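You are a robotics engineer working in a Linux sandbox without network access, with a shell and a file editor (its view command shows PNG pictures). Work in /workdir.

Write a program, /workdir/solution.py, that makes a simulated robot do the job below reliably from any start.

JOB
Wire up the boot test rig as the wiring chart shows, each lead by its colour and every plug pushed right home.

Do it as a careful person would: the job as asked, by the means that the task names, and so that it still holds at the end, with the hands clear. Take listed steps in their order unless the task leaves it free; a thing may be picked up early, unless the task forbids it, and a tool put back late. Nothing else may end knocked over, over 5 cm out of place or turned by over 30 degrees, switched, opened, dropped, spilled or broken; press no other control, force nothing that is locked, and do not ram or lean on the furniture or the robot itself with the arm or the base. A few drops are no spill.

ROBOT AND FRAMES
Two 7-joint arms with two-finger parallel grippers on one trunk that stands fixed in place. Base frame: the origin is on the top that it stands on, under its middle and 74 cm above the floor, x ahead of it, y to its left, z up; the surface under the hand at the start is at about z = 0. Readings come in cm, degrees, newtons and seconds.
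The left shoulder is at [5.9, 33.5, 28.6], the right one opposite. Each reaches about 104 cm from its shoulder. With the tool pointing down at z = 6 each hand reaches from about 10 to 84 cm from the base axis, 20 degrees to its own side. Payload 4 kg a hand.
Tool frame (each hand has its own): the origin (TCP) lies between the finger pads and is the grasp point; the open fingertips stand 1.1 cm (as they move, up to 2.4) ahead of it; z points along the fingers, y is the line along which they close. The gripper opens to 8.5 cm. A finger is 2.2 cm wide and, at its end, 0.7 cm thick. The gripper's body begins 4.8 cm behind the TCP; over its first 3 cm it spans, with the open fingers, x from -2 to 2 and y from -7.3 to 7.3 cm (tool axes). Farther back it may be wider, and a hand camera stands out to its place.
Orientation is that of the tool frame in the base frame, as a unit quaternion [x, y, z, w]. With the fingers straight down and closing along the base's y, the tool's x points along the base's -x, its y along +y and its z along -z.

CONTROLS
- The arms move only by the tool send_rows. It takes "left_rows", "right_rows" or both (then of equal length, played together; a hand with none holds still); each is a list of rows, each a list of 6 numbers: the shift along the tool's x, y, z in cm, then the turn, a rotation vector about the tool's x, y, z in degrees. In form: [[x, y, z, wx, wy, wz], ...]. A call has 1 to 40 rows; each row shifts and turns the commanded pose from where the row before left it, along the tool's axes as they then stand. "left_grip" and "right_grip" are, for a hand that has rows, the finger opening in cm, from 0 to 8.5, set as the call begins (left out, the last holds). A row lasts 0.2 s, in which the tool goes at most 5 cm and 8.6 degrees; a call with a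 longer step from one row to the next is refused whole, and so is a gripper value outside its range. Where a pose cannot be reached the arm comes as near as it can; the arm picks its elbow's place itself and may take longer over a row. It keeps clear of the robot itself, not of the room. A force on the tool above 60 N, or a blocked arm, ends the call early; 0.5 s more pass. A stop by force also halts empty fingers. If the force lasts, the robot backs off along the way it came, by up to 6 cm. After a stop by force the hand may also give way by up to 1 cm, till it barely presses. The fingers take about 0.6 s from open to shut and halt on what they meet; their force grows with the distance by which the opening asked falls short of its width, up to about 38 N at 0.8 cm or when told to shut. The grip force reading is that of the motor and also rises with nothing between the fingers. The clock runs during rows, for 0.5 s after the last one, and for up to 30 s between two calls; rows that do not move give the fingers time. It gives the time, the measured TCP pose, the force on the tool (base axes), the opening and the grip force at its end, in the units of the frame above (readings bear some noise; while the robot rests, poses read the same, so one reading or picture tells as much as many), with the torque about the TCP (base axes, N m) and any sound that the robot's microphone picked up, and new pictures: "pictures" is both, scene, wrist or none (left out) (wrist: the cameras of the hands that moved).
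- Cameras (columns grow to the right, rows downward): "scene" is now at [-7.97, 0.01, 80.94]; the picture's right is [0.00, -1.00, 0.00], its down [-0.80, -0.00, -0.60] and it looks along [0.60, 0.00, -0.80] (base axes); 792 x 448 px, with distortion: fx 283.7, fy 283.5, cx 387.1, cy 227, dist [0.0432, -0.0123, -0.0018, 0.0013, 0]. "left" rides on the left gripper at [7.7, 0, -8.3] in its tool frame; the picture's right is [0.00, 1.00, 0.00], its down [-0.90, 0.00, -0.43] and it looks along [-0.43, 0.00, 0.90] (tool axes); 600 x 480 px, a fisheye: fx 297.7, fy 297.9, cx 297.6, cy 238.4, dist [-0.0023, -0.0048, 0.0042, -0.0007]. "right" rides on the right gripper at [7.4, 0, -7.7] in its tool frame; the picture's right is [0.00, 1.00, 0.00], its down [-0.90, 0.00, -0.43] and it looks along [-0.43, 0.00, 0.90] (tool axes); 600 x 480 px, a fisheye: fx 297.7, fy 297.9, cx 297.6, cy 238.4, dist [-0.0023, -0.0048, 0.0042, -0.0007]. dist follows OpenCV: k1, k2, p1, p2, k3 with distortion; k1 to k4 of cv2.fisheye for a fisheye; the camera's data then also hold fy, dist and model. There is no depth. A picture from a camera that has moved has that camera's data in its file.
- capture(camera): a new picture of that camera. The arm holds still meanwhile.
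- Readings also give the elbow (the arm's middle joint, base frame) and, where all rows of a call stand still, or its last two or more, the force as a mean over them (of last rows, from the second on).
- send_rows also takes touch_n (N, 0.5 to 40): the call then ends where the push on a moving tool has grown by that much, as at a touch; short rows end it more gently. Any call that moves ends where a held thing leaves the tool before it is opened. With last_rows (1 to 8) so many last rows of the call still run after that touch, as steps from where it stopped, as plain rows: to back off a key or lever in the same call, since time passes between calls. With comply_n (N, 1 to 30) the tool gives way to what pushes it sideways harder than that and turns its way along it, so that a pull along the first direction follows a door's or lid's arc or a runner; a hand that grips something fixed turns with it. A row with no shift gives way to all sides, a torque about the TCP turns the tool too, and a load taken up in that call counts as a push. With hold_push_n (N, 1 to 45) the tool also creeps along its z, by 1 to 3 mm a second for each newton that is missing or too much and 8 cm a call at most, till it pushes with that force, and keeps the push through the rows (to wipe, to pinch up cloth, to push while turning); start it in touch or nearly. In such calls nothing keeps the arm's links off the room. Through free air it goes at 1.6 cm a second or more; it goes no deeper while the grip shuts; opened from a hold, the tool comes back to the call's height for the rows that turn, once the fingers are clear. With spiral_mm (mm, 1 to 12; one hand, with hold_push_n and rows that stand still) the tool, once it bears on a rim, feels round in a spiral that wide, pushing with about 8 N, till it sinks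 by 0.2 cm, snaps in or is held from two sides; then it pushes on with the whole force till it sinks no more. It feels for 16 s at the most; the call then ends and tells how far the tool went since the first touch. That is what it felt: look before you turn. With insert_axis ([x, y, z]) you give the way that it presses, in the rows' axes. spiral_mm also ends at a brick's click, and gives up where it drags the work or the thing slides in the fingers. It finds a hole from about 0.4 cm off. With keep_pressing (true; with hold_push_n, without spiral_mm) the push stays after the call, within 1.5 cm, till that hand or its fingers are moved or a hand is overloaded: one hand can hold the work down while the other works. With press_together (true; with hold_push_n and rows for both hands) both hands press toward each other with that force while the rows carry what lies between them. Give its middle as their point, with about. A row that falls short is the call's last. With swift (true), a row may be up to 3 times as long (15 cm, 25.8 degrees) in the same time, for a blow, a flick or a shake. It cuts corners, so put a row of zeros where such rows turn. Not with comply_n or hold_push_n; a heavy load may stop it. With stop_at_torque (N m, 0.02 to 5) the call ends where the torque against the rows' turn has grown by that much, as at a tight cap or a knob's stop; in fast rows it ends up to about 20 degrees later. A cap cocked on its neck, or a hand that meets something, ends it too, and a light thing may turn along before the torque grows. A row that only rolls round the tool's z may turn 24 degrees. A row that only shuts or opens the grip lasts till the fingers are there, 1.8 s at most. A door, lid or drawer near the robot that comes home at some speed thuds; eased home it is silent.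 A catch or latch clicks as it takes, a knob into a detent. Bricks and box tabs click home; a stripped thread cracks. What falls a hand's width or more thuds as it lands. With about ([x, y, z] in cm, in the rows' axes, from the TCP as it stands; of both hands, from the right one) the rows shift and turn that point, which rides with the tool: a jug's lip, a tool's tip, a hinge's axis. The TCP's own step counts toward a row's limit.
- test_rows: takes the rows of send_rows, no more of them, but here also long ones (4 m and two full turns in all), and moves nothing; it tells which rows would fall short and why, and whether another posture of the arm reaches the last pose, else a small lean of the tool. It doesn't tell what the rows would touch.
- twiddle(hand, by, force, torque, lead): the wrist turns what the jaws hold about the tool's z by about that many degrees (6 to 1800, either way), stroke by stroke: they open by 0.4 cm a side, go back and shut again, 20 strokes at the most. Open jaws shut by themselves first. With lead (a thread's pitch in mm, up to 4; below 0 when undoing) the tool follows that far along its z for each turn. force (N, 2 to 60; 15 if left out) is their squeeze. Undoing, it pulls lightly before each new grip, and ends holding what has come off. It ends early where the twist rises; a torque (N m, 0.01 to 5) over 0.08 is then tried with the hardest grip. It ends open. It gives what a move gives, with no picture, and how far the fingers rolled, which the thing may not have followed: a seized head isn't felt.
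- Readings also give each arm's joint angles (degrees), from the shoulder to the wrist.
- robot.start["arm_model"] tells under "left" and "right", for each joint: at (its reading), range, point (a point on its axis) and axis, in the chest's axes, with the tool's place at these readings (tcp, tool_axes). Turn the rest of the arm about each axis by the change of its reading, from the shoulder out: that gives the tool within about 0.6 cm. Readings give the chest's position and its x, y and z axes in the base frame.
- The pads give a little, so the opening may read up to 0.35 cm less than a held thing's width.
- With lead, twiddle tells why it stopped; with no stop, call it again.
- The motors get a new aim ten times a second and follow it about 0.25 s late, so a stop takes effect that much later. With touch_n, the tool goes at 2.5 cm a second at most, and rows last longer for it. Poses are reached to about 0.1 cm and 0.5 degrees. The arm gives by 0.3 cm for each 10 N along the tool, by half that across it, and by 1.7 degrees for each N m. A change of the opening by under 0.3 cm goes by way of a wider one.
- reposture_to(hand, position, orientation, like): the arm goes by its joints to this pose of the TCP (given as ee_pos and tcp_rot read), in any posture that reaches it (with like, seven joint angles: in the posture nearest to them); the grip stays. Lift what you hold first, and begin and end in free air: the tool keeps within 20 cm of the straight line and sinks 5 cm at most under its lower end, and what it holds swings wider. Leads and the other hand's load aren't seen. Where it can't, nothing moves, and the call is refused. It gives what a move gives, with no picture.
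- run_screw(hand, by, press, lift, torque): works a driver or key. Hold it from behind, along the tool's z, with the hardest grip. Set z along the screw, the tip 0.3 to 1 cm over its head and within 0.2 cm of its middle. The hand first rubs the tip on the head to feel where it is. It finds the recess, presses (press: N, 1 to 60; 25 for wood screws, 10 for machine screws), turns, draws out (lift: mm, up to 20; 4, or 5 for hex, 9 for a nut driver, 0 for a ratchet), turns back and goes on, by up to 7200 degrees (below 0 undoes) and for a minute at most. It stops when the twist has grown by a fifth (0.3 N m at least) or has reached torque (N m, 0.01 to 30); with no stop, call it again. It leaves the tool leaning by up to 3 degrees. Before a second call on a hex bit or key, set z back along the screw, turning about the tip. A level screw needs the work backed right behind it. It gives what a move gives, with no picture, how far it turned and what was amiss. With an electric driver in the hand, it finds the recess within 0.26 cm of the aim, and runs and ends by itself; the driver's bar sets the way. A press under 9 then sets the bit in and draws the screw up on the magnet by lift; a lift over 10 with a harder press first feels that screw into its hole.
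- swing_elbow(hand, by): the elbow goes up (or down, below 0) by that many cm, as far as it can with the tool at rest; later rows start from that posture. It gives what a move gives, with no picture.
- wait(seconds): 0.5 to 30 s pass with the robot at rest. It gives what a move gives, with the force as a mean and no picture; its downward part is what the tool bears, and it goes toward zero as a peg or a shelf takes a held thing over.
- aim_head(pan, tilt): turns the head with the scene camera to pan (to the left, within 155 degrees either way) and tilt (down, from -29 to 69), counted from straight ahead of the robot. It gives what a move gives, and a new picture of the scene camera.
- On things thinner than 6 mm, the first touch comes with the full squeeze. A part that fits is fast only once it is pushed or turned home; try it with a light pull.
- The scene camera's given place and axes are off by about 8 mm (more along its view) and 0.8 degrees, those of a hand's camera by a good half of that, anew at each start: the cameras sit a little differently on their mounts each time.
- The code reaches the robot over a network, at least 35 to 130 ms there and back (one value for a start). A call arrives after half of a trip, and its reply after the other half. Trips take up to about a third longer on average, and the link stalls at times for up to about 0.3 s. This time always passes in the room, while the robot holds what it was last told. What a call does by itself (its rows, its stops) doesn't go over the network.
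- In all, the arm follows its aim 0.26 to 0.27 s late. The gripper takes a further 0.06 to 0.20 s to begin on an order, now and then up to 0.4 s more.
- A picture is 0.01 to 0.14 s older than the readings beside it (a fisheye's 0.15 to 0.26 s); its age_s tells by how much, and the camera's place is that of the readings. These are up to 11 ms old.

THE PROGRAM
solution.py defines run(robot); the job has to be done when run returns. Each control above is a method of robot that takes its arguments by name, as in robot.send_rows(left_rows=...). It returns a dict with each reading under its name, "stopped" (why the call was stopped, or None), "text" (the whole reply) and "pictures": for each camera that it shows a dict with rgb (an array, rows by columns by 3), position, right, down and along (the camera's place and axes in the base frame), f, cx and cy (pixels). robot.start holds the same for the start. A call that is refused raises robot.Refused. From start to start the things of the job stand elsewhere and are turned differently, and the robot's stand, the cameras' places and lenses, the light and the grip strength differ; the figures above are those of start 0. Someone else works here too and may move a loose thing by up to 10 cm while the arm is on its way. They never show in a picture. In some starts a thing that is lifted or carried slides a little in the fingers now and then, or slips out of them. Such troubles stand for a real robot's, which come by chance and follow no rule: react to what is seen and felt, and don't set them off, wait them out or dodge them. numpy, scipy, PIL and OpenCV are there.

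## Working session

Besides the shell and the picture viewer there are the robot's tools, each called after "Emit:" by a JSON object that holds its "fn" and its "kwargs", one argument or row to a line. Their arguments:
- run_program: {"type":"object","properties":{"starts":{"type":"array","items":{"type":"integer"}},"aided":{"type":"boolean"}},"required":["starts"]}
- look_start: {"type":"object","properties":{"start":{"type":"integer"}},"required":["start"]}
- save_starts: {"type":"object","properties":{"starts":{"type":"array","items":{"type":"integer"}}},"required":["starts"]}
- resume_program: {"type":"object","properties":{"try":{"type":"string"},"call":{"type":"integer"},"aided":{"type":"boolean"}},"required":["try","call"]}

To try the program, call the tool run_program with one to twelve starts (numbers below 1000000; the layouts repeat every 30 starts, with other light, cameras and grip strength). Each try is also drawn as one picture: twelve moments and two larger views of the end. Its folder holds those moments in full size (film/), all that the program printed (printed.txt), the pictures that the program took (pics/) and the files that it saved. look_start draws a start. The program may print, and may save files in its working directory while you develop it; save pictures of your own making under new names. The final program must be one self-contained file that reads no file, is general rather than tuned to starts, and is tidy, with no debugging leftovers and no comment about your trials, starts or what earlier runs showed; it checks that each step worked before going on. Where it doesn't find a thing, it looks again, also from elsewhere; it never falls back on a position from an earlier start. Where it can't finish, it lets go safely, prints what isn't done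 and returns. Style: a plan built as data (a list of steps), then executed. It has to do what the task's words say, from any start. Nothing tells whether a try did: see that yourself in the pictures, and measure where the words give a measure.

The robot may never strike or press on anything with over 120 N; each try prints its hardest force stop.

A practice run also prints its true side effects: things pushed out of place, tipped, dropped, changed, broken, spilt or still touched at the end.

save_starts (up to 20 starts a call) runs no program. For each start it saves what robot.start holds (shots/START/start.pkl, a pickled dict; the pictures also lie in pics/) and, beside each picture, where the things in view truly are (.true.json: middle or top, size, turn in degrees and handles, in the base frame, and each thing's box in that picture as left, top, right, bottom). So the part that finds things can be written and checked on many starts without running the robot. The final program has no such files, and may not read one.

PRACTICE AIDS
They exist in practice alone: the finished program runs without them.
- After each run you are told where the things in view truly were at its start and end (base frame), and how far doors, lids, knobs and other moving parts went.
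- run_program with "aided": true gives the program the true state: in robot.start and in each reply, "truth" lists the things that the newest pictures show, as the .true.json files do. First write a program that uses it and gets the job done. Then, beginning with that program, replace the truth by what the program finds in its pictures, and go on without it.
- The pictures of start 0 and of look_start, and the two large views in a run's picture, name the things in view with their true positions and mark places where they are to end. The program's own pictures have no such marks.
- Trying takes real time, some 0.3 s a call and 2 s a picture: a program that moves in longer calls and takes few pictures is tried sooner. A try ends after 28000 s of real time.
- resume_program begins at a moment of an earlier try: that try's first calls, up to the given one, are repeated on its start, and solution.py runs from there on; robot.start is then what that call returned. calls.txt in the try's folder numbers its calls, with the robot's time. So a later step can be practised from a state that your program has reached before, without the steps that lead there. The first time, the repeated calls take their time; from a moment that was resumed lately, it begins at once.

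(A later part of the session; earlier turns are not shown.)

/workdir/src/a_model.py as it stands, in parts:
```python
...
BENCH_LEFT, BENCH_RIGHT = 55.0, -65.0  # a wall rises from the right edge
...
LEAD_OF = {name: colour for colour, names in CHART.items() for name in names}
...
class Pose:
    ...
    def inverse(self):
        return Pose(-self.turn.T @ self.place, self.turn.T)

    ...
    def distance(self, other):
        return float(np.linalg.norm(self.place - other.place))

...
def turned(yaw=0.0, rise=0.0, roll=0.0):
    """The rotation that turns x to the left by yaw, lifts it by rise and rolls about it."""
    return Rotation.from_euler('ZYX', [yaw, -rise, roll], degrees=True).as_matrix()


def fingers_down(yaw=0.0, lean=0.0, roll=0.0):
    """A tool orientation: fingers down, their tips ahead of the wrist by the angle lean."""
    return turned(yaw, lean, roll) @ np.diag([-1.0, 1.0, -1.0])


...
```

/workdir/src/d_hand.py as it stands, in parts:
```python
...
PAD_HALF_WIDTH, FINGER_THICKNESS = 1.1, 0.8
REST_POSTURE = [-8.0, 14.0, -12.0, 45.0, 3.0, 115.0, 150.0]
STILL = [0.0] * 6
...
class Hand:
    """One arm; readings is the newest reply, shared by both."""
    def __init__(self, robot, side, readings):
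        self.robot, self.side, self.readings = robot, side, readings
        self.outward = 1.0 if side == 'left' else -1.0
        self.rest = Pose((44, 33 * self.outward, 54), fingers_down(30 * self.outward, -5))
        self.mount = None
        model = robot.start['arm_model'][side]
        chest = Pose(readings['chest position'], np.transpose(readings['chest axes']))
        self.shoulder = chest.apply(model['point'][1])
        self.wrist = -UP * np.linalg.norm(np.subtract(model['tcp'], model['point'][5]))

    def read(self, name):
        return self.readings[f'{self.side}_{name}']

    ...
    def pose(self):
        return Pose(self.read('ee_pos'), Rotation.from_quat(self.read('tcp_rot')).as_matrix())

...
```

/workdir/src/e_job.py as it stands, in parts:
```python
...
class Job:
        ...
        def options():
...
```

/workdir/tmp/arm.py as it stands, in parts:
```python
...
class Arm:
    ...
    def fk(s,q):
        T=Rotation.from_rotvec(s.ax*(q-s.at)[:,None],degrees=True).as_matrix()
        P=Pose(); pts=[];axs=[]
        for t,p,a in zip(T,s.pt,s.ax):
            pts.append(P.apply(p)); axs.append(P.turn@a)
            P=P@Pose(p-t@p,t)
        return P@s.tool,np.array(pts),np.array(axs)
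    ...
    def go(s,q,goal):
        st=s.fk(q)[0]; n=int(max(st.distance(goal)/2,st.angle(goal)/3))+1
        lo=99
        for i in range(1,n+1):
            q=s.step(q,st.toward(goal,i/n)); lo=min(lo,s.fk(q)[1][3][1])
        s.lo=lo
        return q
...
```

```bash
cd /workdir; cat > src/dev_log.py <<'EOF'


# ---- development logging (not part of the final program)
import pickle, time as _time, traceback
np.set_printoptions(suppress=True, precision=2, linewidth=200)
FRONT = {'banana': 1.0, 'wide': 1.33, 'slim': 1.43}
COUNT = [0, 0]
LAST = {}
_send = Hand.send
def _true(truth, colour=None):
    out = []
    for t in truth or []:
        w = t['name'].split()
        if w[-1] == 'plug' and colour in (None, w[0]):
            turn = turned(t['yaw'] + 90)
            out.append((w[0], w[1], Pose(np.array(t['centre']) + turn[:, 0] * FRONT[w[1]], turn), t))
    return out
def send(self, rows, grip=None, **options):
    reply = _send(self, rows, grip, **options)
    COUNT[1] += 1
    if options.get('pictures'):
        COUNT[0] += 1
        p = reply['pictures'][self.side]
        p['truth'] = LAST['truth'] = reply.get('truth'); p['n'] = COUNT[0]
        pickle.dump(dict(pic=p, side=self.side, tool=(self.pose.place, self.pose.turn), width=self.read('grip_width'), time=reply['time'],
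                         mount=self.mount and (self.mount.place, self.mount.turn), rig=JOB.rig and (JOB.rig.place, JOB.rig.turn), seated=set(JOB.seated)), open(f'snap_{COUNT[0]:03d}.pkl', 'wb'))
    P = self.pose
    note = ''
    if JOB.rig and self.side == 'right' and self.read('elbow')[1] < JOB.rig.place[1] + BENCH_RIGHT + 9: note += f' ELBOW {self.read("elbow")}'
    if reply['stopped']: note += ' STOP ' + reply['stopped'][:70]
    if reply.get('heard'): note += f' HEARD {reply["heard"]}'
    if 'hold_push_n' in options: note += ' TEXT ' + reply['text'][:260].replace('\n', ' | ')
    if options.get('pictures'): note += f' SNAP {COUNT[0]}'
    print(f'      . {reply["time"]:6.1f} {self.side[0]} n{len(rows)} {P.place} yaw {(P.yaw % 360) - 180:.0f} w {self.read("grip_width")} F {np.array(self.read("force"))} q {np.round(self.read("joint angles")).astype(int)}{note}')
    return reply
Hand.send = send
def _wrap(cls, name, show=None):
    inner = getattr(cls, name)
    def outer(self, *args, **kw):
        print(f'   > {name}', *[a for a in args if isinstance(a, (str, float, bool))], *[f'{k}={v}' for k, v in kw.items() if isinstance(v, (str, float, bool))], getattr(self, 'side', ''))
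        t0 = _time.process_time()
        out = inner(self, *args, **kw)
        if show: show(self, args, out)
        if _time.process_time() - t0 > 5: print(f'   < {name} cpu {_time.process_time() - t0:.1f}')
        return out
    setattr(cls, name, outer)
def _err(colour, plug):
    T = sorted(_true(LAST.get('truth'), colour), key=lambda t: t[2].distance(plug.pose))
    if not T: return ''
    e = T[0][2].inverse() @ plug.pose
    return f'true {T[0][1]} err {e.place} {e.yaw:.1f} tilt {T[0][3].get("tilt")}'
def _plugs(self, args, out):
    for name, plug in out.items():
        print(f'     plug {name} {plug.kind} {plug.pose.place} {plug.pose.yaw:.0f} score {plug.score:.2f}', _err(LEAD_OF[name], plug))
def _in(self, args, out):
    print('     in socket', args[0], out and (round(out.score, 2), round(out.pose.distance(args[2]), 2), _err(args[0], out)))
_wrap(Job, 'loose_plugs', _plugs)
_wrap(TopView, 'plug_in', _in)
_wrap(Job, 'survey', lambda self, args, out: print('     rig', self.rig.place, self.rig.yaw))
_wrap(Job, 'socket_order', lambda self, args, out: print('     order', out))
_wrap(Job, 'take', lambda self, args, out: print('     took', out, 'aim', args[1].place))
for _name in ('connect', 'push_home', 'give_back', 'push_again', 'shift', 'inspect', 'steady', 'overview', 'scan'): _wrap(Job, _name)
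_wrap(Hand, 'park')
_init = Job.__init__
def init(self, robot):
    global JOB
    JOB = self
    _init(self, robot)
Job.__init__ = init
EOF
cat > build.sh <<'EOF'
#!/bin/bash
cd /workdir
cat src/a_model.py src/b_rig.py src/c_plugs.py src/d_hand.py src/e_job.py > solution.py
if [ "$1" = dev ]; then cat src/dev_log.py >> solution.py; fi
if [ -n "$2" ]; then cat $2 >> solution.py; fi
python -c "import ast;ast.parse(open('solution.py').read())" && wc -l solution.py
EOF
chmod +x build.sh; tail -c 100 src/e_job.py | od -c | tail -3; ./build.sh dev; python -c "import solution"
```

```text
0000120   t       p   l   u   g   s       a   r   e       h   o   m   e
0000140   .   '   )  \n
0000144
1139 solution.py
```

Emit:
{"fn": "run_program", "kwargs": {
  "starts": [0],
  "aided": true
}}

```text
start 0: the program ran to its end; ended at 85 s after 79 calls; force stops 0; side effects: none; picture: runs/013_start0/film.png
truly, at the start (base frame, cm): black lead middle [27.0, 26.0, 0.2]; black banana plug middle [35.9, 32.7, 0.6], turned -77.0 degrees; black banana plug middle [37.9, 23.9, 0.6], turned -77.0 degrees; red lead middle [28.9, 8.7, 0.2]; red banana plug middle [39.1, 13.1, 0.6], turned -90.0 degrees; red banana plug middle [39.0, 4.1, 0.6], turned -90.0 degrees; blue lead middle [24.3, -8.3, 0.2]; blue slim usb plug middle [33.2, -2.3, 0.4], turned -81.0 degrees; blue wide usb plug middle [34.8, -11.2, 0.5], turned -81.0 degrees; white lead middle [27.9, -21.7, 0.2]; white slim usb plug middle [37.7, -17.5, 0.4], turned -92.0 degrees; white wide usb plug middle [37.6, -26.5, 0.5], turned -92.0 degrees
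truly, at the end (base frame, cm): black lead middle [27.0, 26.0, 0.2]; black banana plug middle [35.9, 32.7, 0.6], turned -77.0 degrees; black banana plug middle [37.9, 23.9, 0.6], turned -77.0 degrees; red lead middle [28.9, 8.7, 0.2]; red banana plug middle [39.1, 13.1, 0.6], turned -90.0 degrees; red banana plug middle [39.0, 4.1, 0.6], turned -90.0 degrees; blue lead middle [24.3, -8.3, 0.2]; blue slim usb plug middle [33.2, -2.3, 0.4], turned -81.0 degrees; blue wide usb plug middle [34.8, -11.2, 0.5], turned -81.0 degrees; white lead middle [27.9, -21.7, 0.2]; white slim usb plug middle [37.7, -17.5, 0.4], turned -92.0 degrees; white wide usb plug middle [37.6, -26.5, 0.5], turned -92.0 degrees
aw -22 w 3.01 F [-0.6  0.2 -0.3] q [  9  38 -46 107  34  31 132]
      .   60.9 l n1 [40.99 -3.14 13.02] yaw -22 w 3.01 F [ 0.2  0.4 -0.1] q [  9  38 -46 107  34  31 132] SNAP 12
      .   63.3 l n9 [40.69 -5.94 12.97] yaw 22 w 3.01 F [1.  0.5 0.3] q [ 56  45 -13  82  37  69  72]
      .   64.1 l n1 [40.66 -5.95 12.93] yaw 22 w 3.01 F [-0.3 -0.6 -0.8] q [ 56  45 -13  82  37  69  72] SNAP 13
      .   65.6 l n4 [ 40.54 -12.12  13.04] yaw -0 w 3.01 F [ 0.4 -1.  -0.5] q [ 52  55 -22  59  32  84 104]
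      .   66.4 l n1 [ 40.54 -12.08  13.03] yaw -0 w 3.01 F [ 0.2  0.4 -0.1] q [ 52  55 -22  59  32  84 104] SNAP 14
      .   68.0 l n5 [ 41.03 -16.84  12.92] yaw -0 w 3.01 F [ 0.4 -0.1 -0.1] q [ 46  42 -23  88  41  41  91]
      .   68.8 l n1 [ 41.02 -16.85  12.91] yaw -0 w 3.01 F [-1.   0.1 -0.2] q [ 46  42 -23  88  41  41  92] SNAP 15
   > park left
      .   71.2 l n8 [ 44.05 -17.03  48.05] yaw -0 w 3.01 F [ 1.1 -0.1 -1.3] q [ 52  38 -24  24  28 101 123]
      .   74.8 l n13 [43.65 26.21 53.3 ] yaw 26 w 3.01 F [0.3 0.6 0.4] q [ -7  16 -25  47   4 118 139]
Find the rig: the left arm fell short of its aim
   > steady 
      .   75.6 l n1 [43.66 26.2  53.29] yaw 26 w 3.01 F [-0.7 -0.1 -0.5] q [ -7  16 -25  47   4 118 139]
      .   76.4 l n1 [43.65 26.2  53.3 ] yaw 26 w 3.01 F [-0.1  0.   0.5] q [ -7  16 -25  47   4 118 139]
   > park left
      .   77.6 l n3 [43.98 26.   47.86] yaw 26 w 3.01 F [-0.7  0.  -0.3] q [-10  13 -25  62   2 106 140]
      .   79.1 l n3 [43.81 30.94 51.9 ] yaw 29 w 3.01 F [ 0.4  1.  -0.5] q [ -8  15 -14  50   1 117 146]
Clear the hands: the left arm fell short of its aim
   > steady 
      .   79.9 l n1 [43.81 30.94 51.91] yaw 29 w 3.01 F [ 0.4 -1.2  0.4] q [ -8  15 -14  50   1 118 146]
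      .   80.7 l n1 [43.81 30.93 51.91] yaw 29 w 3.01 F [-0.1  0.1 -0.1] q [ -8  15 -14  50   1 118 146]
   > park left
      .   81.7 l n2 [43.83 30.7  47.81] yaw 29 w 3.01 F [ 0.4 -0.2  0.2] q [ -9  13 -15  61   0 109 146]
      .   83.3 l n2 [43.81 32.27 51.96] yaw 29 w 3.01 F [ 0.7  0.1 -1. ] q [  0  14   2  50  -4 118 151]
Clear the hands: the left arm fell short of its aim
   > steady 
      .   84.1 l n1 [43.81 32.27 51.95] yaw 29 w 3.01 F [-0.3  0.1  0.1] q [  0  14   2  50  -4 118 151]
      .   84.9 l n1 [43.81 32.27 51.96] yaw 29 w 3.01 F [-0.1  0.2  0.9] q [  0  14   2  50  -4 118 151]
Not done: black in supply -, red in supply +, black in tester -, red in tester +, blue in tester USB, blue in meter OUT, white in meter IN, white in charger 5V
```

```bash
cd /workdir; cat > tmp/t9.py <<'EOF'
exec(open('tmp/arm.py').read().split("if __name__")[0])
for side in ('left','right'):
    A=Arm(side); print(A.rng.T)
    for x,y,z,yaw,lean in [(44,33,50,30,0),(44,33,54,30,-5),(44,33,54,30,10),(46,33,54,30,15),(48,35,56,30,20),(44,33,52,30,10),(44,36,52,30,10)]:
        q=np.array([-10,12,-15,60,5,108,150.]); G=Pose((x,y*A.out,z),fingers_down(yaw*A.out,lean))
        q=A.go(q,G); P,pts,_=A.fk(q); print(side,(x,y,z,yaw,lean),q,round(P.distance(G),2),'elbow',pts[3],'wrist',pts[5])
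EOF
python tmp/t9.py; head -40 runs/013_start0/printed.txt
```

```text
[[-175. -126. -175.    2. -175. -117. -175.]
 [ 175.  126.  175.  145.  175.  117.  175.]]
left (44, 33, 50, 30, 0) [-10.1  12.5 -14.5  56.9   3.3 110.9 147.2] 0.0 elbow [14.7 35.1 69.7] wrist [44. 33. 81.]
left (44, 33, 54, 30, -5) [ -9.8  12.8 -14.7  53.4   3.5 113.6 149.2] 2.39 elbow [14.9 35.1 69.6] wrist [43.5 32.9 82.6]
left (44, 33, 54, 30, 10) [ -7.4   8.  -15.4  55.4   8.7 108.7 145.7] 0.0 elbow [11.6 34.3 70.3] wrist [39.4 30.3 84.5]
left (46, 33, 54, 30, 15) [ -5.8   7.4 -15.9  57.3  11.9 103.6 144.3] 0.0 elbow [11.2 34.1 70.3] wrist [39.1 29.  83.9]
left (48, 35, 56, 30, 20) [ -6.2   7.8 -15.2  54.4  14.7 101.8 146.4] 0.0 elbow [11.5 34.2 70.3] wrist [38.8 29.7 85.1]
left (44, 33, 52, 30, 10) [ -8.1   6.7 -15.4  60.9   8.  104.4 145.5] 0.0 elbow [10.6 34.2 70.4] wrist [39.4 30.3 82.5]
left (44, 36, 52, 30, 10) [-12.    6.4 -13.7  61.2   6.9 103.9 150.7] 0.0 elbow [10.3 34.5 70.4] wrist [39.4 33.3 82.5]
[[-175. -126. -175.    2. -175. -117. -175.]
 [ 175.  126.  175.  145.  175.  117.  175.]]
right (44, 33, 50, 30, 0) [-10.1  12.5 -14.5  56.9   3.3 110.9 147.2] 0.0 elbow [ 14.7 -35.1  69.7] wrist [ 44. -33.  81.]
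right (44, 33, 54, 30, -5) [ -9.8  12.7 -14.7  53.4   3.5 113.6 149.2] 2.39 elbow [ 14.9 -35.1  69.7] wrist [ 43.5 -32.9  82.6]
right (44, 33, 54, 30, 10) [ -7.4   8.  -15.4  55.4   8.7 108.7 145.7] 0.0 elbow [ 11.6 -34.3  70.3] wrist [ 39.3 -30.3  84.5]
right (46, 33, 54, 30, 15) [ -5.8   7.4 -15.9  57.3  11.9 103.6 144.3] 0.0 elbow [ 11.2 -34.1  70.3] wrist [ 39.1 -29.   83.9]
right (48, 35, 56, 30, 20) [ -6.2   7.8 -15.2  54.4  14.7 101.7 146.4] 0.0 elbow [ 11.4 -34.1  70.3] wrist [ 38.8 -29.7  85.1]
right (44, 33, 52, 30, 10) [ -8.1   6.7 -15.4  61.    8.  104.4 145.5] 0.0 elbow [ 10.6 -34.2  70.4] wrist [ 39.3 -30.3  82.5]
right (44, 36, 52, 30, 10) [-12.    6.4 -13.7  61.2   6.9 103.9 150.7] 0.0 elbow [ 10.3 -34.5  70.4] wrist [ 39.3 -33.3  82.5]
   > park right
      .    2.2 r n6 [ 44.25 -21.97  48.11] yaw -0 w 3.01 F [-1.   0.5 -0.4] q [-20  22 -63  58  21 110 146]
      .    4.0 r n5 [ 44.11 -28.08  51.41] yaw -17 w 3.01 F [ 0.  -0.3  0.3] q [ -9  17 -26  49   6 118 150]
Make room: the right arm fell short of its aim
   > steady 
   > park right
      .    5.0 r n2 [ 43.61 -28.32  47.92] yaw -17 w 3.01 F [-0.3  0.   0.8] q [-12  14 -26  60   5 110 151]
      .    6.8 r n2 [ 43.8  -30.97  51.2 ] yaw -25 w 3.01 F [-0.1 -0.2 -0.7] q [ -4  16  -9  50   0 118 151]
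Make room: the right arm fell short of its aim
   > steady 
   > survey 
      .   10.1 l n7 [40.66  0.06 13.12] yaw 0 w 8.51 F [-0.1 -0.7  0.1] q [ 47  29 -13 112  50  36  81]
      .   10.8 l n1 [40.62  0.05 13.12] yaw 0 w 8.51 F [ 0.1 -0.4 -0.1] q [ 47  29 -13 113  50  36  81] SNAP 1
      .   12.5 l n5 [40.94 -2.96 12.77] yaw -22 w 8.51 F [ 0.9  0.8 -0.2] q [  9  38 -45 108  34  30 133]
      .   13.3 l n1 [40.92 -2.97 12.73] yaw -22 w 8.51 F [ 0.6  0.5 -0.2] q [  9  38 -45 108  34  30 133] SNAP 2
      .   15.8 l n9 [40.7  -6.07 13.13] yaw 22 w 8.51 F [ 0.   0.5 -0.2] q [ 56  45 -12  81  36  69  73]
      .   16.6 l n1 [40.67 -6.07 13.12] yaw 22 w 8.51 F [-0.3  0.2  0.3] q [ 56  45 -12  81  36  69  73] SNAP 3
      .   18.1 l n4 [ 40.98 -11.99  12.91] yaw 0 w 8.51 F [0.9 0.6 0.8] q [ 52  55 -21  58  32  85 105]
      .   18.8 l n1 [ 40.96 -11.98  12.91] yaw 0 w 8.51 F [0.3 0.1 0.4] q [ 52  55 -21  58  32  85 105] SNAP 4
      .   20.5 l n5 [ 40.73 -16.98  13.15] yaw -0 w 8.51 F [0.1 0.3 0.6] q [ 47  41 -22  88  40  41  92]
      .   21.3 l n1 [ 40.74 -16.89  13.08] yaw -0 w 8.51 F [-0.4 -0.8  0.1] q [ 46  41 -23  88  40  41  92] SNAP 5
   > park left
      .   23.6 l n8 [ 43.53 -16.58  47.92] yaw -0 w 3.01 F [-0.2 -0.6  0.3] q [ 49  37 -30  29  31  99 121]
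      .   27.3 l n13 [43.91 24.52 53.1 ] yaw 25 w 3.01 F [-0.7  0.6  1. ] q [  3  15 -11  47   0 118 141]
Find the rig: the left arm fell short of its aim
   > steady 
      .   28.1 l n1 [43.91 24.51 53.09] yaw 25 w 3.01 F [0.2 0.  0. ] q [  4  15 -12  47   0 118 141]
      .   28.9 l n1 [43.92 24.51 53.09] yaw 25 w 3.01 F [ 0.2 -0.1 -0.2] q [  3  15 -12  47   0 118 141]
   > survey 
      .   33.8 l n12 [41.09 -0.22 13.18] yaw 0 w 3.01 F [-0.6  0.1  0.5] q [ 48  29 -12 112  50  35  82]
      .   35.4 l n1 [40.98 -0.2  13.04] yaw 0 w 3.01 F [ 0.4  0.2 -0.3] q [ 48  29 -12 113  51  35  81] SNAP 6
      .   37.0 l n5 [40.64 -3.16 13.08] yaw -22 w 3.01 F [-0.4  0.  -0.1] q [ 10  37 -44 108  32  31 133]
      .   37.8 l n1 [40.68 -3.13 13.02] yaw -22 w 3.01 F [ 0.7 -0.7  0.7] q [ 10  37 -45 108  32  31 133] SNAP 7
      .   40.3 l n9 [40.66 -5.93 13.02] yaw 22 w 3.01 F [ 0.3  0.2 -0.7] q [ 56  44 -12  82  36  69  73]
      .   41.1 l n1 [40.67 -5.9  12.99] yaw 22 w 3.01 F [-1.5 -0.3 -0.3] q [ 56  44 -12  82  36  69  73] SNAP 8
      .   42.6 l n4 [ 40.81 -11.94  12.93] yaw -0 w 3.01 F [-0.1 -1.3 -0.3] q [ 52  55 -21  59  32  84 105]
      .   43.4 l n1 [ 40.81 -11.93  12.94] yaw -0 w 3.01 F [-0.5  0.5 -0.4] q [ 52  54 -21  60  32  84 104] SNAP 9
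      .   45.0 l n5 [ 40.67 -17.04  12.95] yaw 0 w 3.01 F [ 0.8 -0.8 -0.2] q [ 48  41 -20  88  38  41  93]
      .   45.8 l n1 [ 40.69 -17.02  12.95] yaw -0 w 3.01 F [ 0.8 -0.1 -0.8] q [ 48  41 -21  88  38  41  93] SNAP 10
   > park left
```

```bash
cd /workdir; sed -i 's/for x,y,z,yaw,lean in .*/for x,y,z,yaw,lean in [(50,33,53,30,15),(50,35,53,30,15),(52,35,53,30,15)]:/' tmp/t9.py; python tmp/t9.py | grep left
python - <<'EOF'
import re
p='/workdir/src/d_hand.py'; s=open(p).read()
s=s.replace("REST_POSTURE = [-8.0, 14.0, -12.0, 45.0, 3.0, 115.0, 150.0]","REST_POSTURE = [-7.0, 13.0, -14.0, 53.0, 10.0, 104.0, 146.0]")
s=s.replace("self.rest = Pose((44, 33 * self.outward, 54), fingers_down(30 * self.outward, -5))","self.rest = Pose((50, 35 * self.outward, 53), fingers_down(30 * self.outward, 15))")
open(p,'w').write(s)
EOF
./build.sh dev
```

```text
left (50, 33, 53, 30, 15) [ -4.2  12.7 -15.3  52.8  13.3 102.9 143.9] 0.0 elbow [15.  34.2 69.7] wrist [43.1 29.  82.9]
left (50, 35, 53, 30, 15) [ -6.8  12.4 -14.5  53.2  12.4 102.4 146.9] 0.0 elbow [14.8 34.6 69.7] wrist [43.1 31.  82.9]
left (52, 35, 53, 30, 15) [ -5.8  15.6 -14.3  48.9  13.3 103.5 146.9] 0.0 elbow [17.  34.7 69.1] wrist [45.1 31.  82.9]
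1139 solution.py
```

Emit:
{"fn": "run_program", "kwargs": {
  "starts": [0],
  "aided": true
}}

```text
start 0: the program ran to its end; ended at 352 s after 205 calls; force stops 0; side effects: none; picture: runs/014_start0/film.png
truly, at the start (base frame, cm): black lead middle [27.0, 26.0, 0.2]; black banana plug middle [35.9, 32.7, 0.6], turned -77.0 degrees; black banana plug middle [37.9, 23.9, 0.6], turned -77.0 degrees; red lead middle [28.9, 8.7, 0.2]; red banana plug middle [39.1, 13.1, 0.6], turned -90.0 degrees; red banana plug middle [39.0, 4.1, 0.6], turned -90.0 degrees; blue lead middle [24.3, -8.3, 0.2]; blue slim usb plug middle [33.2, -2.3, 0.4], turned -81.0 degrees; blue wide usb plug middle [34.8, -11.2, 0.5], turned -81.0 degrees; white lead middle [27.9, -21.7, 0.2]; white slim usb plug middle [37.7, -17.5, 0.4], turned -92.0 degrees; white wide usb plug middle [37.6, -26.5, 0.5], turned -92.0 degrees
truly, at the end (base frame, cm): black lead middle [34.7, 13.4, 2.7]; black banana plug middle [44.0, 21.9, 5.0], turned -90.0 degrees; black banana plug middle [44.0, 5.0, 5.0], turned -90.0 degrees; red lead middle [34.8, 8.9, 2.6]; red banana plug middle [44.0, 17.1, 5.0], turned -90.0 degrees; red banana plug middle [44.0, 0.5, 5.0], turned -90.0 degrees; blue lead middle [34.2, -11.1, 3.0]; blue slim usb plug middle [43.5, -5.5, 5.0], turned -90.0 degrees; blue wide usb plug middle [43.6, -16.6, 5.1], turned -90.0 degrees; white lead middle [34.3, -27.5, 3.1]; white slim usb plug middle [43.5, -21.4, 5.1], turned -90.0 degrees; white wide usb plug middle [43.6, -33.5, 5.1], turned -90.0 degrees
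28 -49 116  32  46 131]
   > inspect 
   > overview 13.542882533691632 
      .  330.6 l n5 [42.37 13.35 17.18] yaw 0 w 2.63 F [0.2 0.3 0.4] q [ -5  45 -50  85  20  80 133]
      .  331.4 l n1 [42.38 13.38 17.13] yaw 0 w 2.63 F [-0.4  0.1 -0.1] q [ -5  45 -50  86  20  80 133] SNAP 30
   > plug_in black banana 
     in socket black (np.float32(0.73), 0.1, 'true banana err [0.07 0.04 0.03] -0.0 tilt 90')
   > plug_in red banana 
     in socket red (np.float32(0.96), 0.0, 'true banana err [-0.03  0.04  0.03] -0.0 tilt 90')
   > plug_in black banana 
     in socket black (np.float32(0.79), 0.1, 'true banana err [0.07 0.04 0.03] -0.0 tilt 91')
   > overview -7.457117466308368 
      .  334.3 l n6 [41.93 -7.45 17.29] yaw -0 w 2.63 F [-0.5  0.7 -0.4] q [ 23  57 -46  58  20  88 121]
      .  335.9 l n1 [41.83 -7.55 17.16] yaw -0 w 2.63 F [-0.6 -0.2  1.1] q [ 23  57 -46  58  20  88 120] SNAP 31
   > plug_in red banana 
     in socket red (np.float32(0.96), 0.1, 'true banana err [0.07 0.04 0.03] -0.0 tilt 90')
   > plug_in blue wide 
     in socket blue (np.float32(0.97), 0.0, 'true wide err [ 0.04  0.04 -0.07] -0.0 tilt 88')
   > plug_in blue slim 
     in socket blue None
   > overview -2.457117466308368 
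      .  337.4 l n3 [42.54 -2.38 16.87] yaw 0 w 2.63 F [0.5 0.2 0.3] q [ 16  54 -47  66  20  85 123]
      .  338.2 l n1 [42.55 -2.38 16.87] yaw -0 w 2.63 F [ 0.5  0.3 -0.9] q [ 16  54 -47  66  20  85 123] SNAP 32
   > plug_in blue slim 
     in socket blue (np.float32(0.9), 0.2, 'true slim err [-0.16  0.04  0.03] -0.0 tilt 89')
   > overview -27.457117466308368 
   > park left
      .  341.5 l n8 [43.57 -2.35 36.95] yaw 0 w 3.02 F [-0.3  0.8  0.4] q [ 30  45 -22  33   1 118 132]
      .  346.6 r n9 [ 42.46 -27.28  17.04] yaw -8 w 2.61 F [ 0.1  0.4 -0.2] q [ -8  33 -21  94   5  74 159]
      .  347.4 r n1 [ 42.45 -27.29  17.05] yaw -8 w 2.61 F [-0.9 -0.7 -0.1] q [ -8  33 -21  94   5  73 159] SNAP 33
   > plug_in white slim 
     in socket white (np.float32(0.88), 0.1, 'true slim err [ 0.13  0.04 -0.07] -0.0 tilt 88')
   > plug_in blue wide 
     in socket blue (np.float32(0.95), 0.1, 'true wide err [ 0.14  0.04 -0.07] -0.0 tilt 88')
   > plug_in white wide 
     in socket white (np.float32(0.92), 0.1, 'true wide err [ 0.13  0.04 -0.07] -0.0 tilt 88')
   > socket_order 
     order []
   > socket_order 
     order []
   > park right
      .  349.9 r n8 [ 43.79 -27.52  42.43] yaw -8 w 3.02 F [ 0.1  0.1 -0.2] q [ -5  25 -18  57   1 118 160]
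All eight plugs are home.
```

```bash
cd /workdir; cut -c1-230 runs/014_start0/printed.txt | head -150
```

```text
   > park right
      .    2.2 r n6 [ 44.31 -21.94  48.03] yaw -0 w 2.99 F [ 0.1  0.5 -0.9] q [-19  22 -63  58  21 110 146]
   > park left
      .    7.3 l n5 [43.94 16.11 47.97] yaw 0 w 3.07 F [-0.3 -0.9 -0.3] q [ -3  21 -48  54  17 110 143]
   > survey 
      .   15.2 l n14 [40.61  0.19 12.82] yaw -1 w 3.07 F [ 0.9 -0.8 -0.3] q [ 41  30 -22 113  57  39  76]
      .   16.7 l n1 [40.61  0.21 12.77] yaw -1 w 3.07 F [-0.4  0.7  0. ] q [ 41  30 -22 113  58  39  75] SNAP 1
      .   18.4 l n5 [40.72 -3.05 13.15] yaw -22 w 3.07 F [-0.9 -0.3 -0.2] q [  6  39 -51 108  40  33 127]
      .   19.2 l n1 [40.81 -3.01 13.18] yaw -22 w 3.07 F [-0.3  0.4  0.3] q [  6  40 -51 108  40  33 127] SNAP 2
      .   21.7 l n9 [40.7  -6.18 13.1 ] yaw 22 w 3.07 F [ 0.4  0.  -0.4] q [ 52  46 -20  81  41  72  69]
      .   22.5 l n1 [40.7  -6.15 13.05] yaw 22 w 3.07 F [-0.3  0.3  0.3] q [ 52  46 -20  81  41  72  69] SNAP 3
      .   23.9 l n4 [ 40.95 -11.94  12.79] yaw 0 w 3.07 F [-0.7  0.1 -1.4] q [ 49  56 -28  59  37  86 102]
      .   24.7 l n1 [ 40.97 -11.93  12.87] yaw 0 w 3.07 F [ 1.1 -0.2  0.5] q [ 49  56 -28  59  37  86 102] SNAP 4
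      .   26.4 l n5 [ 40.85 -16.96  13.02] yaw 0 w 3.07 F [ 1.1 -0.1 -0.1] q [ 43  43 -29  88  46  44  88]
      .   27.2 l n1 [ 40.84 -16.97  13.03] yaw 0 w 3.07 F [-0.5 -0.6  0.2] q [ 43  43 -29  88  46  44  88] SNAP 5
   > park left
      .   29.5 l n8 [ 44.09 -16.9   48.13] yaw -0 w 3.07 F [ 0.8 -0.9  0.7] q [ 50  40 -35  23  36 103 122]
      .   36.5 r n14 [40.71  0.   13.56] yaw -0 w 2.99 F [ 0.1 -0.8 -0.3] q [ 40  30 -23 112  56  40  77]
      .   37.3 r n1 [40.76 -0.01 13.55] yaw -0 w 2.99 F [-0.2 -0.7  0.5] q [ 40  30 -23 112  56  40  77] SNAP 6
      .   39.0 r n5 [40.73  3.11 12.62] yaw 22 w 2.99 F [ 1.2 -0.5  0.1] q [  6  40 -50 108  40  32 126]
      .   39.7 r n1 [40.71  3.09 12.59] yaw 22 w 2.99 F [ 0.5  0.5 -0.1] q [  6  40 -50 108  40  32 126] SNAP 7
      .   42.4 r n9 [40.77  5.98 12.94] yaw -22 w 2.99 F [-0.3 -0.4 -0.3] q [ 53  46 -18  81  40  71  70]
      .   43.1 r n1 [40.81  6.   12.99] yaw -22 w 2.99 F [ 0.2 -0.2  0.2] q [ 53  45 -18  81  40  71  70] SNAP 8
      .   44.6 r n4 [40.62 11.92 12.9 ] yaw -0 w 2.99 F [-0.3  0.4  0.1] q [ 50  56 -26  59  35  85 102]
      .   45.4 r n1 [40.64 11.91 12.94] yaw -0 w 2.99 F [-0.6 -1.5 -0.3] q [ 50  55 -26  59  35  85 102] SNAP 9
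      .   47.1 r n5 [40.86 17.15 13.25] yaw -0 w 2.99 F [0.1 0.6 0.2] q [ 44  42 -28  88  44  44  89]
      .   47.9 r n1 [40.87 17.15 13.24] yaw -0 w 2.99 F [0.1 0.  0.2] q [ 44  42 -28  88  44  44  89] SNAP 10
     rig [44.97  0.54  0.03] -0.012351608543814343
   > scan 
   > overview -27.457117466308368 
      .   53.4 r n11 [ 42.4  -27.44  17.26] yaw -7 w 2.62 F [-0.4  0.5 -0.3] q [-23  39 -45  94  18  76 146]
      .   54.2 r n1 [ 42.37 -27.43  17.21] yaw -7 w 2.62 F [-0.8  0.   0.3] q [-23  39 -45  94  18  76 146] SNAP 11
   > loose_plugs black 
   > loose_plugs red 
   > loose_plugs blue 
     plug meter OUT wide [ 36.03 -10.85   0.45] 10 score 0.99 true wide err [-0.06  0.15 -0.05] 1.0 tilt 90
     plug tester USB slim [34.58 -1.93  0.4 ] 11 score 0.99 true slim err [-0.01  0.15  0.  ] 2.2 tilt 90
   > loose_plugs white 
     plug charger 5V wide [ 38.97 -26.4    0.45] -1 score 0.95 true wide err [ 0.03  0.15 -0.05] 1.1 tilt 90
     plug meter IN slim [ 39.21 -17.35   0.4 ] -1 score 0.89 true slim err [0.07 0.2  0.  ] 1.2 tilt 90
   > overview -2.4571174663083677 
      .   57.5 r n7 [42.48 -2.45 16.86] yaw -0 w 2.62 F [ 0.   0.3 -0.6] q [ 12  50 -44  73  17  82 128]
      .   59.0 r n1 [42.42 -2.38 16.75] yaw -0 w 2.62 F [-0.4  0.6 -0.9] q [ 12  50 -44  74  17  82 128] SNAP 12
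   > loose_plugs black 
     plug supply - banana [38.7  23.83  0.6 ] 11 score 0.88 true banana err [-0.24 -0.24  0.  ] -1.5 tilt 90
   > loose_plugs red 
     plug supply + banana [40.09 13.26  0.6 ] 1 score 0.99 true banana err [-0.01  0.16  0.  ] 1.0 tilt 90
     plug tester + banana [40.03  4.22  0.6 ] -0 score 0.99 true banana err [0.03 0.12 0.  ] -0.3 tilt 90
   > loose_plugs blue 
     plug meter OUT wide [ 36.   -10.95   0.45] 8 score 0.99 true wide err [-0.11  0.06 -0.05] -0.5 tilt 90
     plug tester USB slim [34.52 -2.05  0.4 ] 10 score 0.99 true slim err [-0.09  0.04  0.  ] 0.6 tilt 90
   > loose_plugs white 
     plug charger 5V wide [ 38.86 -26.42   0.45] -0 score 0.97 true wide err [-0.07  0.13 -0.05] 2.0 tilt 90
     plug meter IN slim [ 39.13 -17.48   0.4 ] -1 score 0.92 true slim err [0.   0.07 0.  ] 1.2 tilt 90
   > overview 22.542882533691632 
   > park right
      .   62.2 r n8 [43.37 -2.27 38.65] yaw -0 w 3.01 F [ 0.4 -0.5 -0.3] q [ 22  41 -31  39   6 118 133]
      .   67.2 l n10 [42.58 22.18 17.03] yaw 3 w 2.65 F [ 0.  -0.6 -0.2] q [ -2  35 -22  92   6  75 156]
      .   68.0 l n1 [42.57 22.17 17.02] yaw 3 w 2.65 F [-0.2  0.1  0.4] q [ -2  34 -22  92   6  74 156] SNAP 13
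   > loose_plugs black 
     plug tester - banana [38.88 24.12  0.6 ] 12 score 0.91 true banana err [ 0.   -0.01  0.  ] -1.0 tilt 90
     plug supply - banana [36.91 32.88  0.6 ] 12 score 0.91 true banana err [ 0.02 -0.05  0.  ] -0.6 tilt 90
   > loose_plugs red 
     plug supply + banana [40.1  13.18  0.6 ] -1 score 0.99 true banana err [-0.    0.08  0.  ] -0.7 tilt 90
     plug tester + banana [40.05  4.18  0.6 ] -1 score 0.99 true banana err [0.05 0.08 0.  ] -1.4 tilt 90
   > loose_plugs blue 
     plug tester USB slim [34.58 -2.1   0.4 ] 8 score 0.99 true slim err [-0.04 -0.02  0.  ] -0.8 tilt 90
   > loose_plugs white 
   > socket_order 
     order ['charger 5V', 'meter IN', 'meter OUT', 'tester USB', 'supply +', 'tester +', 'tester -', 'supply -']
   > connect charger 5V 
   > overview -28.528691007888987 
   > park left
      .   70.7 l n8 [43.77 22.46 42.13] yaw 3 w 3.05 F [ 0.7 -0.2  0.7] q [  3  27 -18  55   1 118 158]
      .   74.7 r n9 [ 42.39 -28.45  16.95] yaw -9 w 2.58 F [-0.1 -1.  -1. ] q [ -9  33 -18  95   4  74 161]
      .   75.5 r n1 [ 42.41 -28.47  16.93] yaw -9 w 2.58 F [ 0.4 -0.4 -0.5] q [ -9  33 -18  95   4  73 161] SNAP 14
   > loose_plugs white 
     plug charger 5V wide [ 39.02 -26.39   0.45] -1 score 0.94 true wide err [ 0.08  0.16 -0.05] 0.8 tilt 90
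     plug meter IN slim [ 39.21 -17.35   0.4 ] -1 score 0.88 true slim err [0.07 0.21 0.  ] 1.2 tilt 90
      .   77.7 r n6 [ 36.83 -26.33  11.63] yaw -1 w 2.58 F [ 0.2  0.3 -0.5] q [ -3  18 -20 130  15  29 150]
      .   78.5 r n1 [ 36.85 -26.33  11.66] yaw -1 w 2.58 F [-0.3 -0.3 -0.5] q [ -3  18 -20 130  15  29 150] SNAP 15
   > take 1.6 
      .   80.2 r n5 [ 36.84 -26.42   3.76] yaw -1 w 2.58 F [-0.3  0.1 -0.2] q [  8  30  -7 135  27  11 140]
      .   81.6 r n4 [ 37.18 -26.37   2.78] yaw -1 w 2.58 F [ 0.4  0.1 -0.1] q [  9  32  -5 135  27   9 138]
      .   82.6 r n1 [ 37.18 -26.37   2.78] yaw -1 w 1.86 F [-0.3  0.2 -0.3] q [  9  32  -5 135  27   9 138]
      .   84.1 r n6 [ 37.07 -26.48   2.51] yaw -1 w 1.86 F [-0.2 -0.6  0.5] q [  9  33  -5 135  28   8 138] STOP stopped in row 4 (right hand): the force on the tool changed by as muc
      .   85.3 r n1 [ 37.11 -26.47   2.52] yaw -1 w 1.6 F [-0.5  0.1  0.2] q [ 10  33  -5 135  28   8 138]
     took True aim [ 36.94 -26.4    2.45]
      .   93.0 r n12 [ 41.7  -33.35   7.22] yaw 1 w 1.6 F [-0.1  0.2 -0.2] q [-17  29 -22 126  26  24 156]
      .   93.8 r n1 [ 41.79 -33.47   7.11] yaw -0 w 1.6 F [ 0.2  0.2 -0.2] q [-17  29 -21 126  26  24 155]
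   > push_home charger 5V 
      .   97.7 r n2 [ 43.41 -33.51   7.19] yaw 0 w 1.6 F [-0.4 -0.1 -0.4] q [-18  33 -24 118  24  34 158] STOP stopped in row 2 (right hand): it sank and bears again, or is held fro HEARD snap TEXT time: 97.7 | left_ee_pos: [50.01
      .   99.6 r n12 [ 43.4  -33.51   7.19] yaw 0 w 1.6 F [ 1.3 -0.5  1.3] q [-18  33 -24 118  24  34 158] STOP stopped in row 6 (right hand): the force on the tool changed by as muc
      .  100.8 r n1 [ 43.4  -33.51   7.19] yaw 0 w 2.59 F [-0.6 -0.3  0.1] q [-18  33 -24 118  24  34 158]
      .  102.5 r n6 [ 42.91 -33.53  15.22] yaw 0 w 2.59 F [ 0.5 -0.4 -0.4] q [-24  23 -31 114  16  47 164]
   > connect meter IN 
   > overview -18.549101734488 
      .  104.2 r n5 [ 42.26 -18.33  17.02] yaw -0 w 2.59 F [0.3 0.  0.2] q [ -2  38 -32  90  11  76 148]
      .  105.0 r n1 [ 42.28 -18.36  17.01] yaw -0 w 2.59 F [-0.6 -0.4 -0.1] q [ -3  38 -32  90  10  76 148] SNAP 16
   > loose_plugs white 
     plug meter IN slim [ 39.32 -16.8    0.4 ] 26 score 0.91 true slim err [0.2  0.13 0.  ] 0.7 tilt 90
      .  107.4 r n8 [ 37.31 -17.93  11.46] yaw 26 w 2.26 F [ 0.6  0.  -0.1] q [ -2  23 -35 128  28  28 152]
      .  108.2 r n1 [ 37.3  -17.94  11.49] yaw 26 w 2.26 F [ 0.4 -0.8  0.4] q [ -2  23 -35 128  28  28 151] SNAP 17
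   > take 1.3 
      .  109.8 r n5 [ 37.4  -17.67   3.94] yaw 26 w 2.26 F [ 0.3 -0.6  0.1] q [ 13  32 -16 132  44  12 137]
      .  111.4 r n5 [ 37.35 -17.7    2.89] yaw 26 w 2.26 F [-0.2  0.3  0. ] q [ 16  34 -12 132  46  10 135]
      .  112.4 r n1 [ 37.35 -17.7    2.89] yaw 26 w 1.61 F [ 0.2  0.2 -0.1] q [ 16  34 -12 132  46  10 135]
      .  113.8 r n6 [ 37.31 -17.81   2.57] yaw 26 w 1.61 F [-0.9 -0.2  0.9] q [ 18  34 -10 133  46   8 134] STOP stopped in row 4 (right hand): the force on the tool changed by as muc
      .  114.8 r n1 [ 37.43 -17.82   2.57] yaw 26 w 1.34 F [ 1.4 -0.1  1.2] q [ 18  34 -11 132  46   8 134]
     took True aim [ 37.36 -17.75   2.49]
      .  121.4 r n10 [ 41.5  -21.26   7.27] yaw -0 w 1.28 F [ 0.1  0.1 -0.9] q [  5  29 -20 126  33  23 127]
      .  122.2 r n1 [ 41.71 -21.32   7.17] yaw -0 w 1.28 F [-0.1  0.3 -0.8] q [  6  29 -19 125  34  23 127]
   > push_home meter IN 
      .  126.1 r n2 [ 43.11 -21.42   7.33] yaw 0 w 1.28 F [-1.5 -0.2  0.6] q [  0  33 -25 118  29  32 134] STOP stopped in row 2 (right hand): it sank and bears again, or is held fro HEARD snap TEXT time: 126.1 | left_ee_pos: [50.
      .  128.0 r n12 [ 43.1  -21.42   7.33] yaw 0 w 1.28 F [ 1.1 -0.1  0.3] q [  0  33 -25 118  29  32 134] STOP stopped in row 6 (right hand): the force on the tool changed by as muc
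      .  128.9 r n1 [ 43.1  -21.42   7.33] yaw 0 w 2.28 F [ 0.5  0.  -0.3] q [  0  33 -25 118  29  32 134]
      .  130.7 r n6 [ 42.29 -21.42  15.29] yaw 0 w 2.28 F [-0.2  0.5  0. ] q [ -7  23 -34 114  21  44 142]
   > connect meter OUT 
   > overview -12.634777111121089 
      .  132.4 r n5 [ 42.52 -12.67  17.1 ] yaw 0 w 2.59 F [0.7 0.2 0.7] q [  3  41 -36  85  12  77 141]
      .  133.2 r n1 [ 42.49 -12.67  17.07] yaw 0 w 2.59 F [-0.3 -0.1 -0.1] q [  2  41 -36  85  12  77 141] SNAP 18
   > loose_plugs blue 
     plug meter OUT wide [ 36.01 -10.91   0.45] 9 score 0.99 true wide err [-0.09  0.09 -0.05] 0.2 tilt 90
     plug tester USB slim [34.55 -2.    0.4 ] 10 score 0.99 true slim err [-0.05  0.09  0.  ] 1.2 tilt 90
      .  135.6 r n7 [ 34.   -11.03  11.42] yaw 9 w 2.59 F [-0.5 -0.6  0.7] q [ 17  24 -31 125  33  32 116]
      .  136.4 r n1 [ 34.01 -11.03  11.44] yaw 9 w 2.59 F [-0.5 -0.1 -0.1] q [ 17  24 -31 125  33  32 116] SNAP 19
   > take 1.6 
      .  138.2 r n5 [ 33.87 -11.22   3.98] yaw 9 w 2.59 F [-0.2  0.  -0.6] q [ 30  33 -15 130  47  17 102]
      .  139.8 r n5 [ 33.99 -11.36   2.85] yaw 9 w 2.59 F [-0.1  0.6 -0.5] q [ 33  34 -11 130  49  14 100]
      .  140.8 r n1 [ 34.03 -11.36   2.88] yaw 9 w 1.87 F [-0.8 -0.1 -0.8] q [ 33  34 -12 130  49  14 100]
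      .  142.4 r n6 [ 34.06 -11.36   2.52] yaw 9 w 1.87 F [-0.3 -0.2  0.4] q [ 33  35 -10 130  50  13  99] STOP stopped in row 5 (right hand): the force on the tool changed by as muc
      .  143.4 r n1 [ 34.05 -11.31   2.54] yaw 9 w 1.6 F [0.5 0.6 0.1] q [ 33  35 -10 130  50  14  99]
     took True aim [ 34.03 -11.23   2.49]
      .  151.3 r n12 [ 41.59 -16.66   6.97] yaw -0 w 1.6 F [0.  0.  0.7] q [ 10  32 -24 122  38  26 116]
      .  152.1 r n1 [ 41.63 -16.54   7.07] yaw 0 w 1.6 F [ 0.1 -0.3  0. ] q [ 11  31 -23 122  39  26 115]
      .  152.9 r n1 [ 41.47 -16.5    7.22] yaw -0 w 1.6 F [0.  0.3 0.5] q [ 10  31 -24 122  38  27 116]
      .  153.7 r n1 [ 41.5  -16.69   7.22] yaw 0 w 1.6 F [-0.2 -0.2  1.1] q [ 10  31 -24 122  38  27 116]
   > push_home meter OUT 
      .  157.8 r n2 [ 43.07 -16.62   7.29] yaw 0 w 1.6 F [-1.6  0.7 -0.7] q [  4  35 -29 115  34  35 124] STOP stopped in row 2 (right hand): it sank and bears again, or is held fro HEARD snap TEXT time: 157.8 | left_ee_pos: [50.0
      .  159.1 r n12 [ 43.07 -16.62   7.29] yaw 0 w 1.6 F [-0.8 -0.2  0. ] q [  4  35 -29 115  34  35 124] STOP stopped in row 4 (right hand): the force on the tool changed by as muc
      .  160.2 r n1 [ 43.07 -16.62   7.42] yaw 0 w 2.59 F [ 0.   0.1 -0.3] q [  4  35 -29 115  33  35 124]
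      .  162.0 r n6 [ 42.49 -16.68  15.36] yaw 0 w 2.59 F [-0.5 -0.1 -0.7] q [ -2  26 -37 111  25  47 131]
   > connect tester USB 
   > overview -3.0366536879110813 
      .  163.6 r n5 [42.44 -2.89 17.05] yaw -0 w 2.59 F [ 0.9  0.6 -0.5] q [ 13  47 -40  74  14  81 130]
      .  164.4 r n1 [42.42 -2.94 17.  ] yaw 0 w 2.59 F [0.4 0.2 0.2] q [ 12  47 -40  75  14  81 130] SNAP 20
   > loose_plugs blue 
     plug tester USB slim [34.61 -1.49  0.4 ] 35 score 0.99 true slim err [0.   0.11 0.  ] 0.5 tilt 90
      .  167.1 r n9 [32.89 -2.59 11.36] yaw 35 w 2.27 F [-0.3  0.2  0.8] q [ 20  31 -40 117  38  38 130]
      .  167.9 r n1 [32.91 -2.61 11.41] yaw 35 w 2.27 F [ 0.6 -0.2 -1.1] q [ 20  31 -40 117  38  38 130] SNAP 21
```

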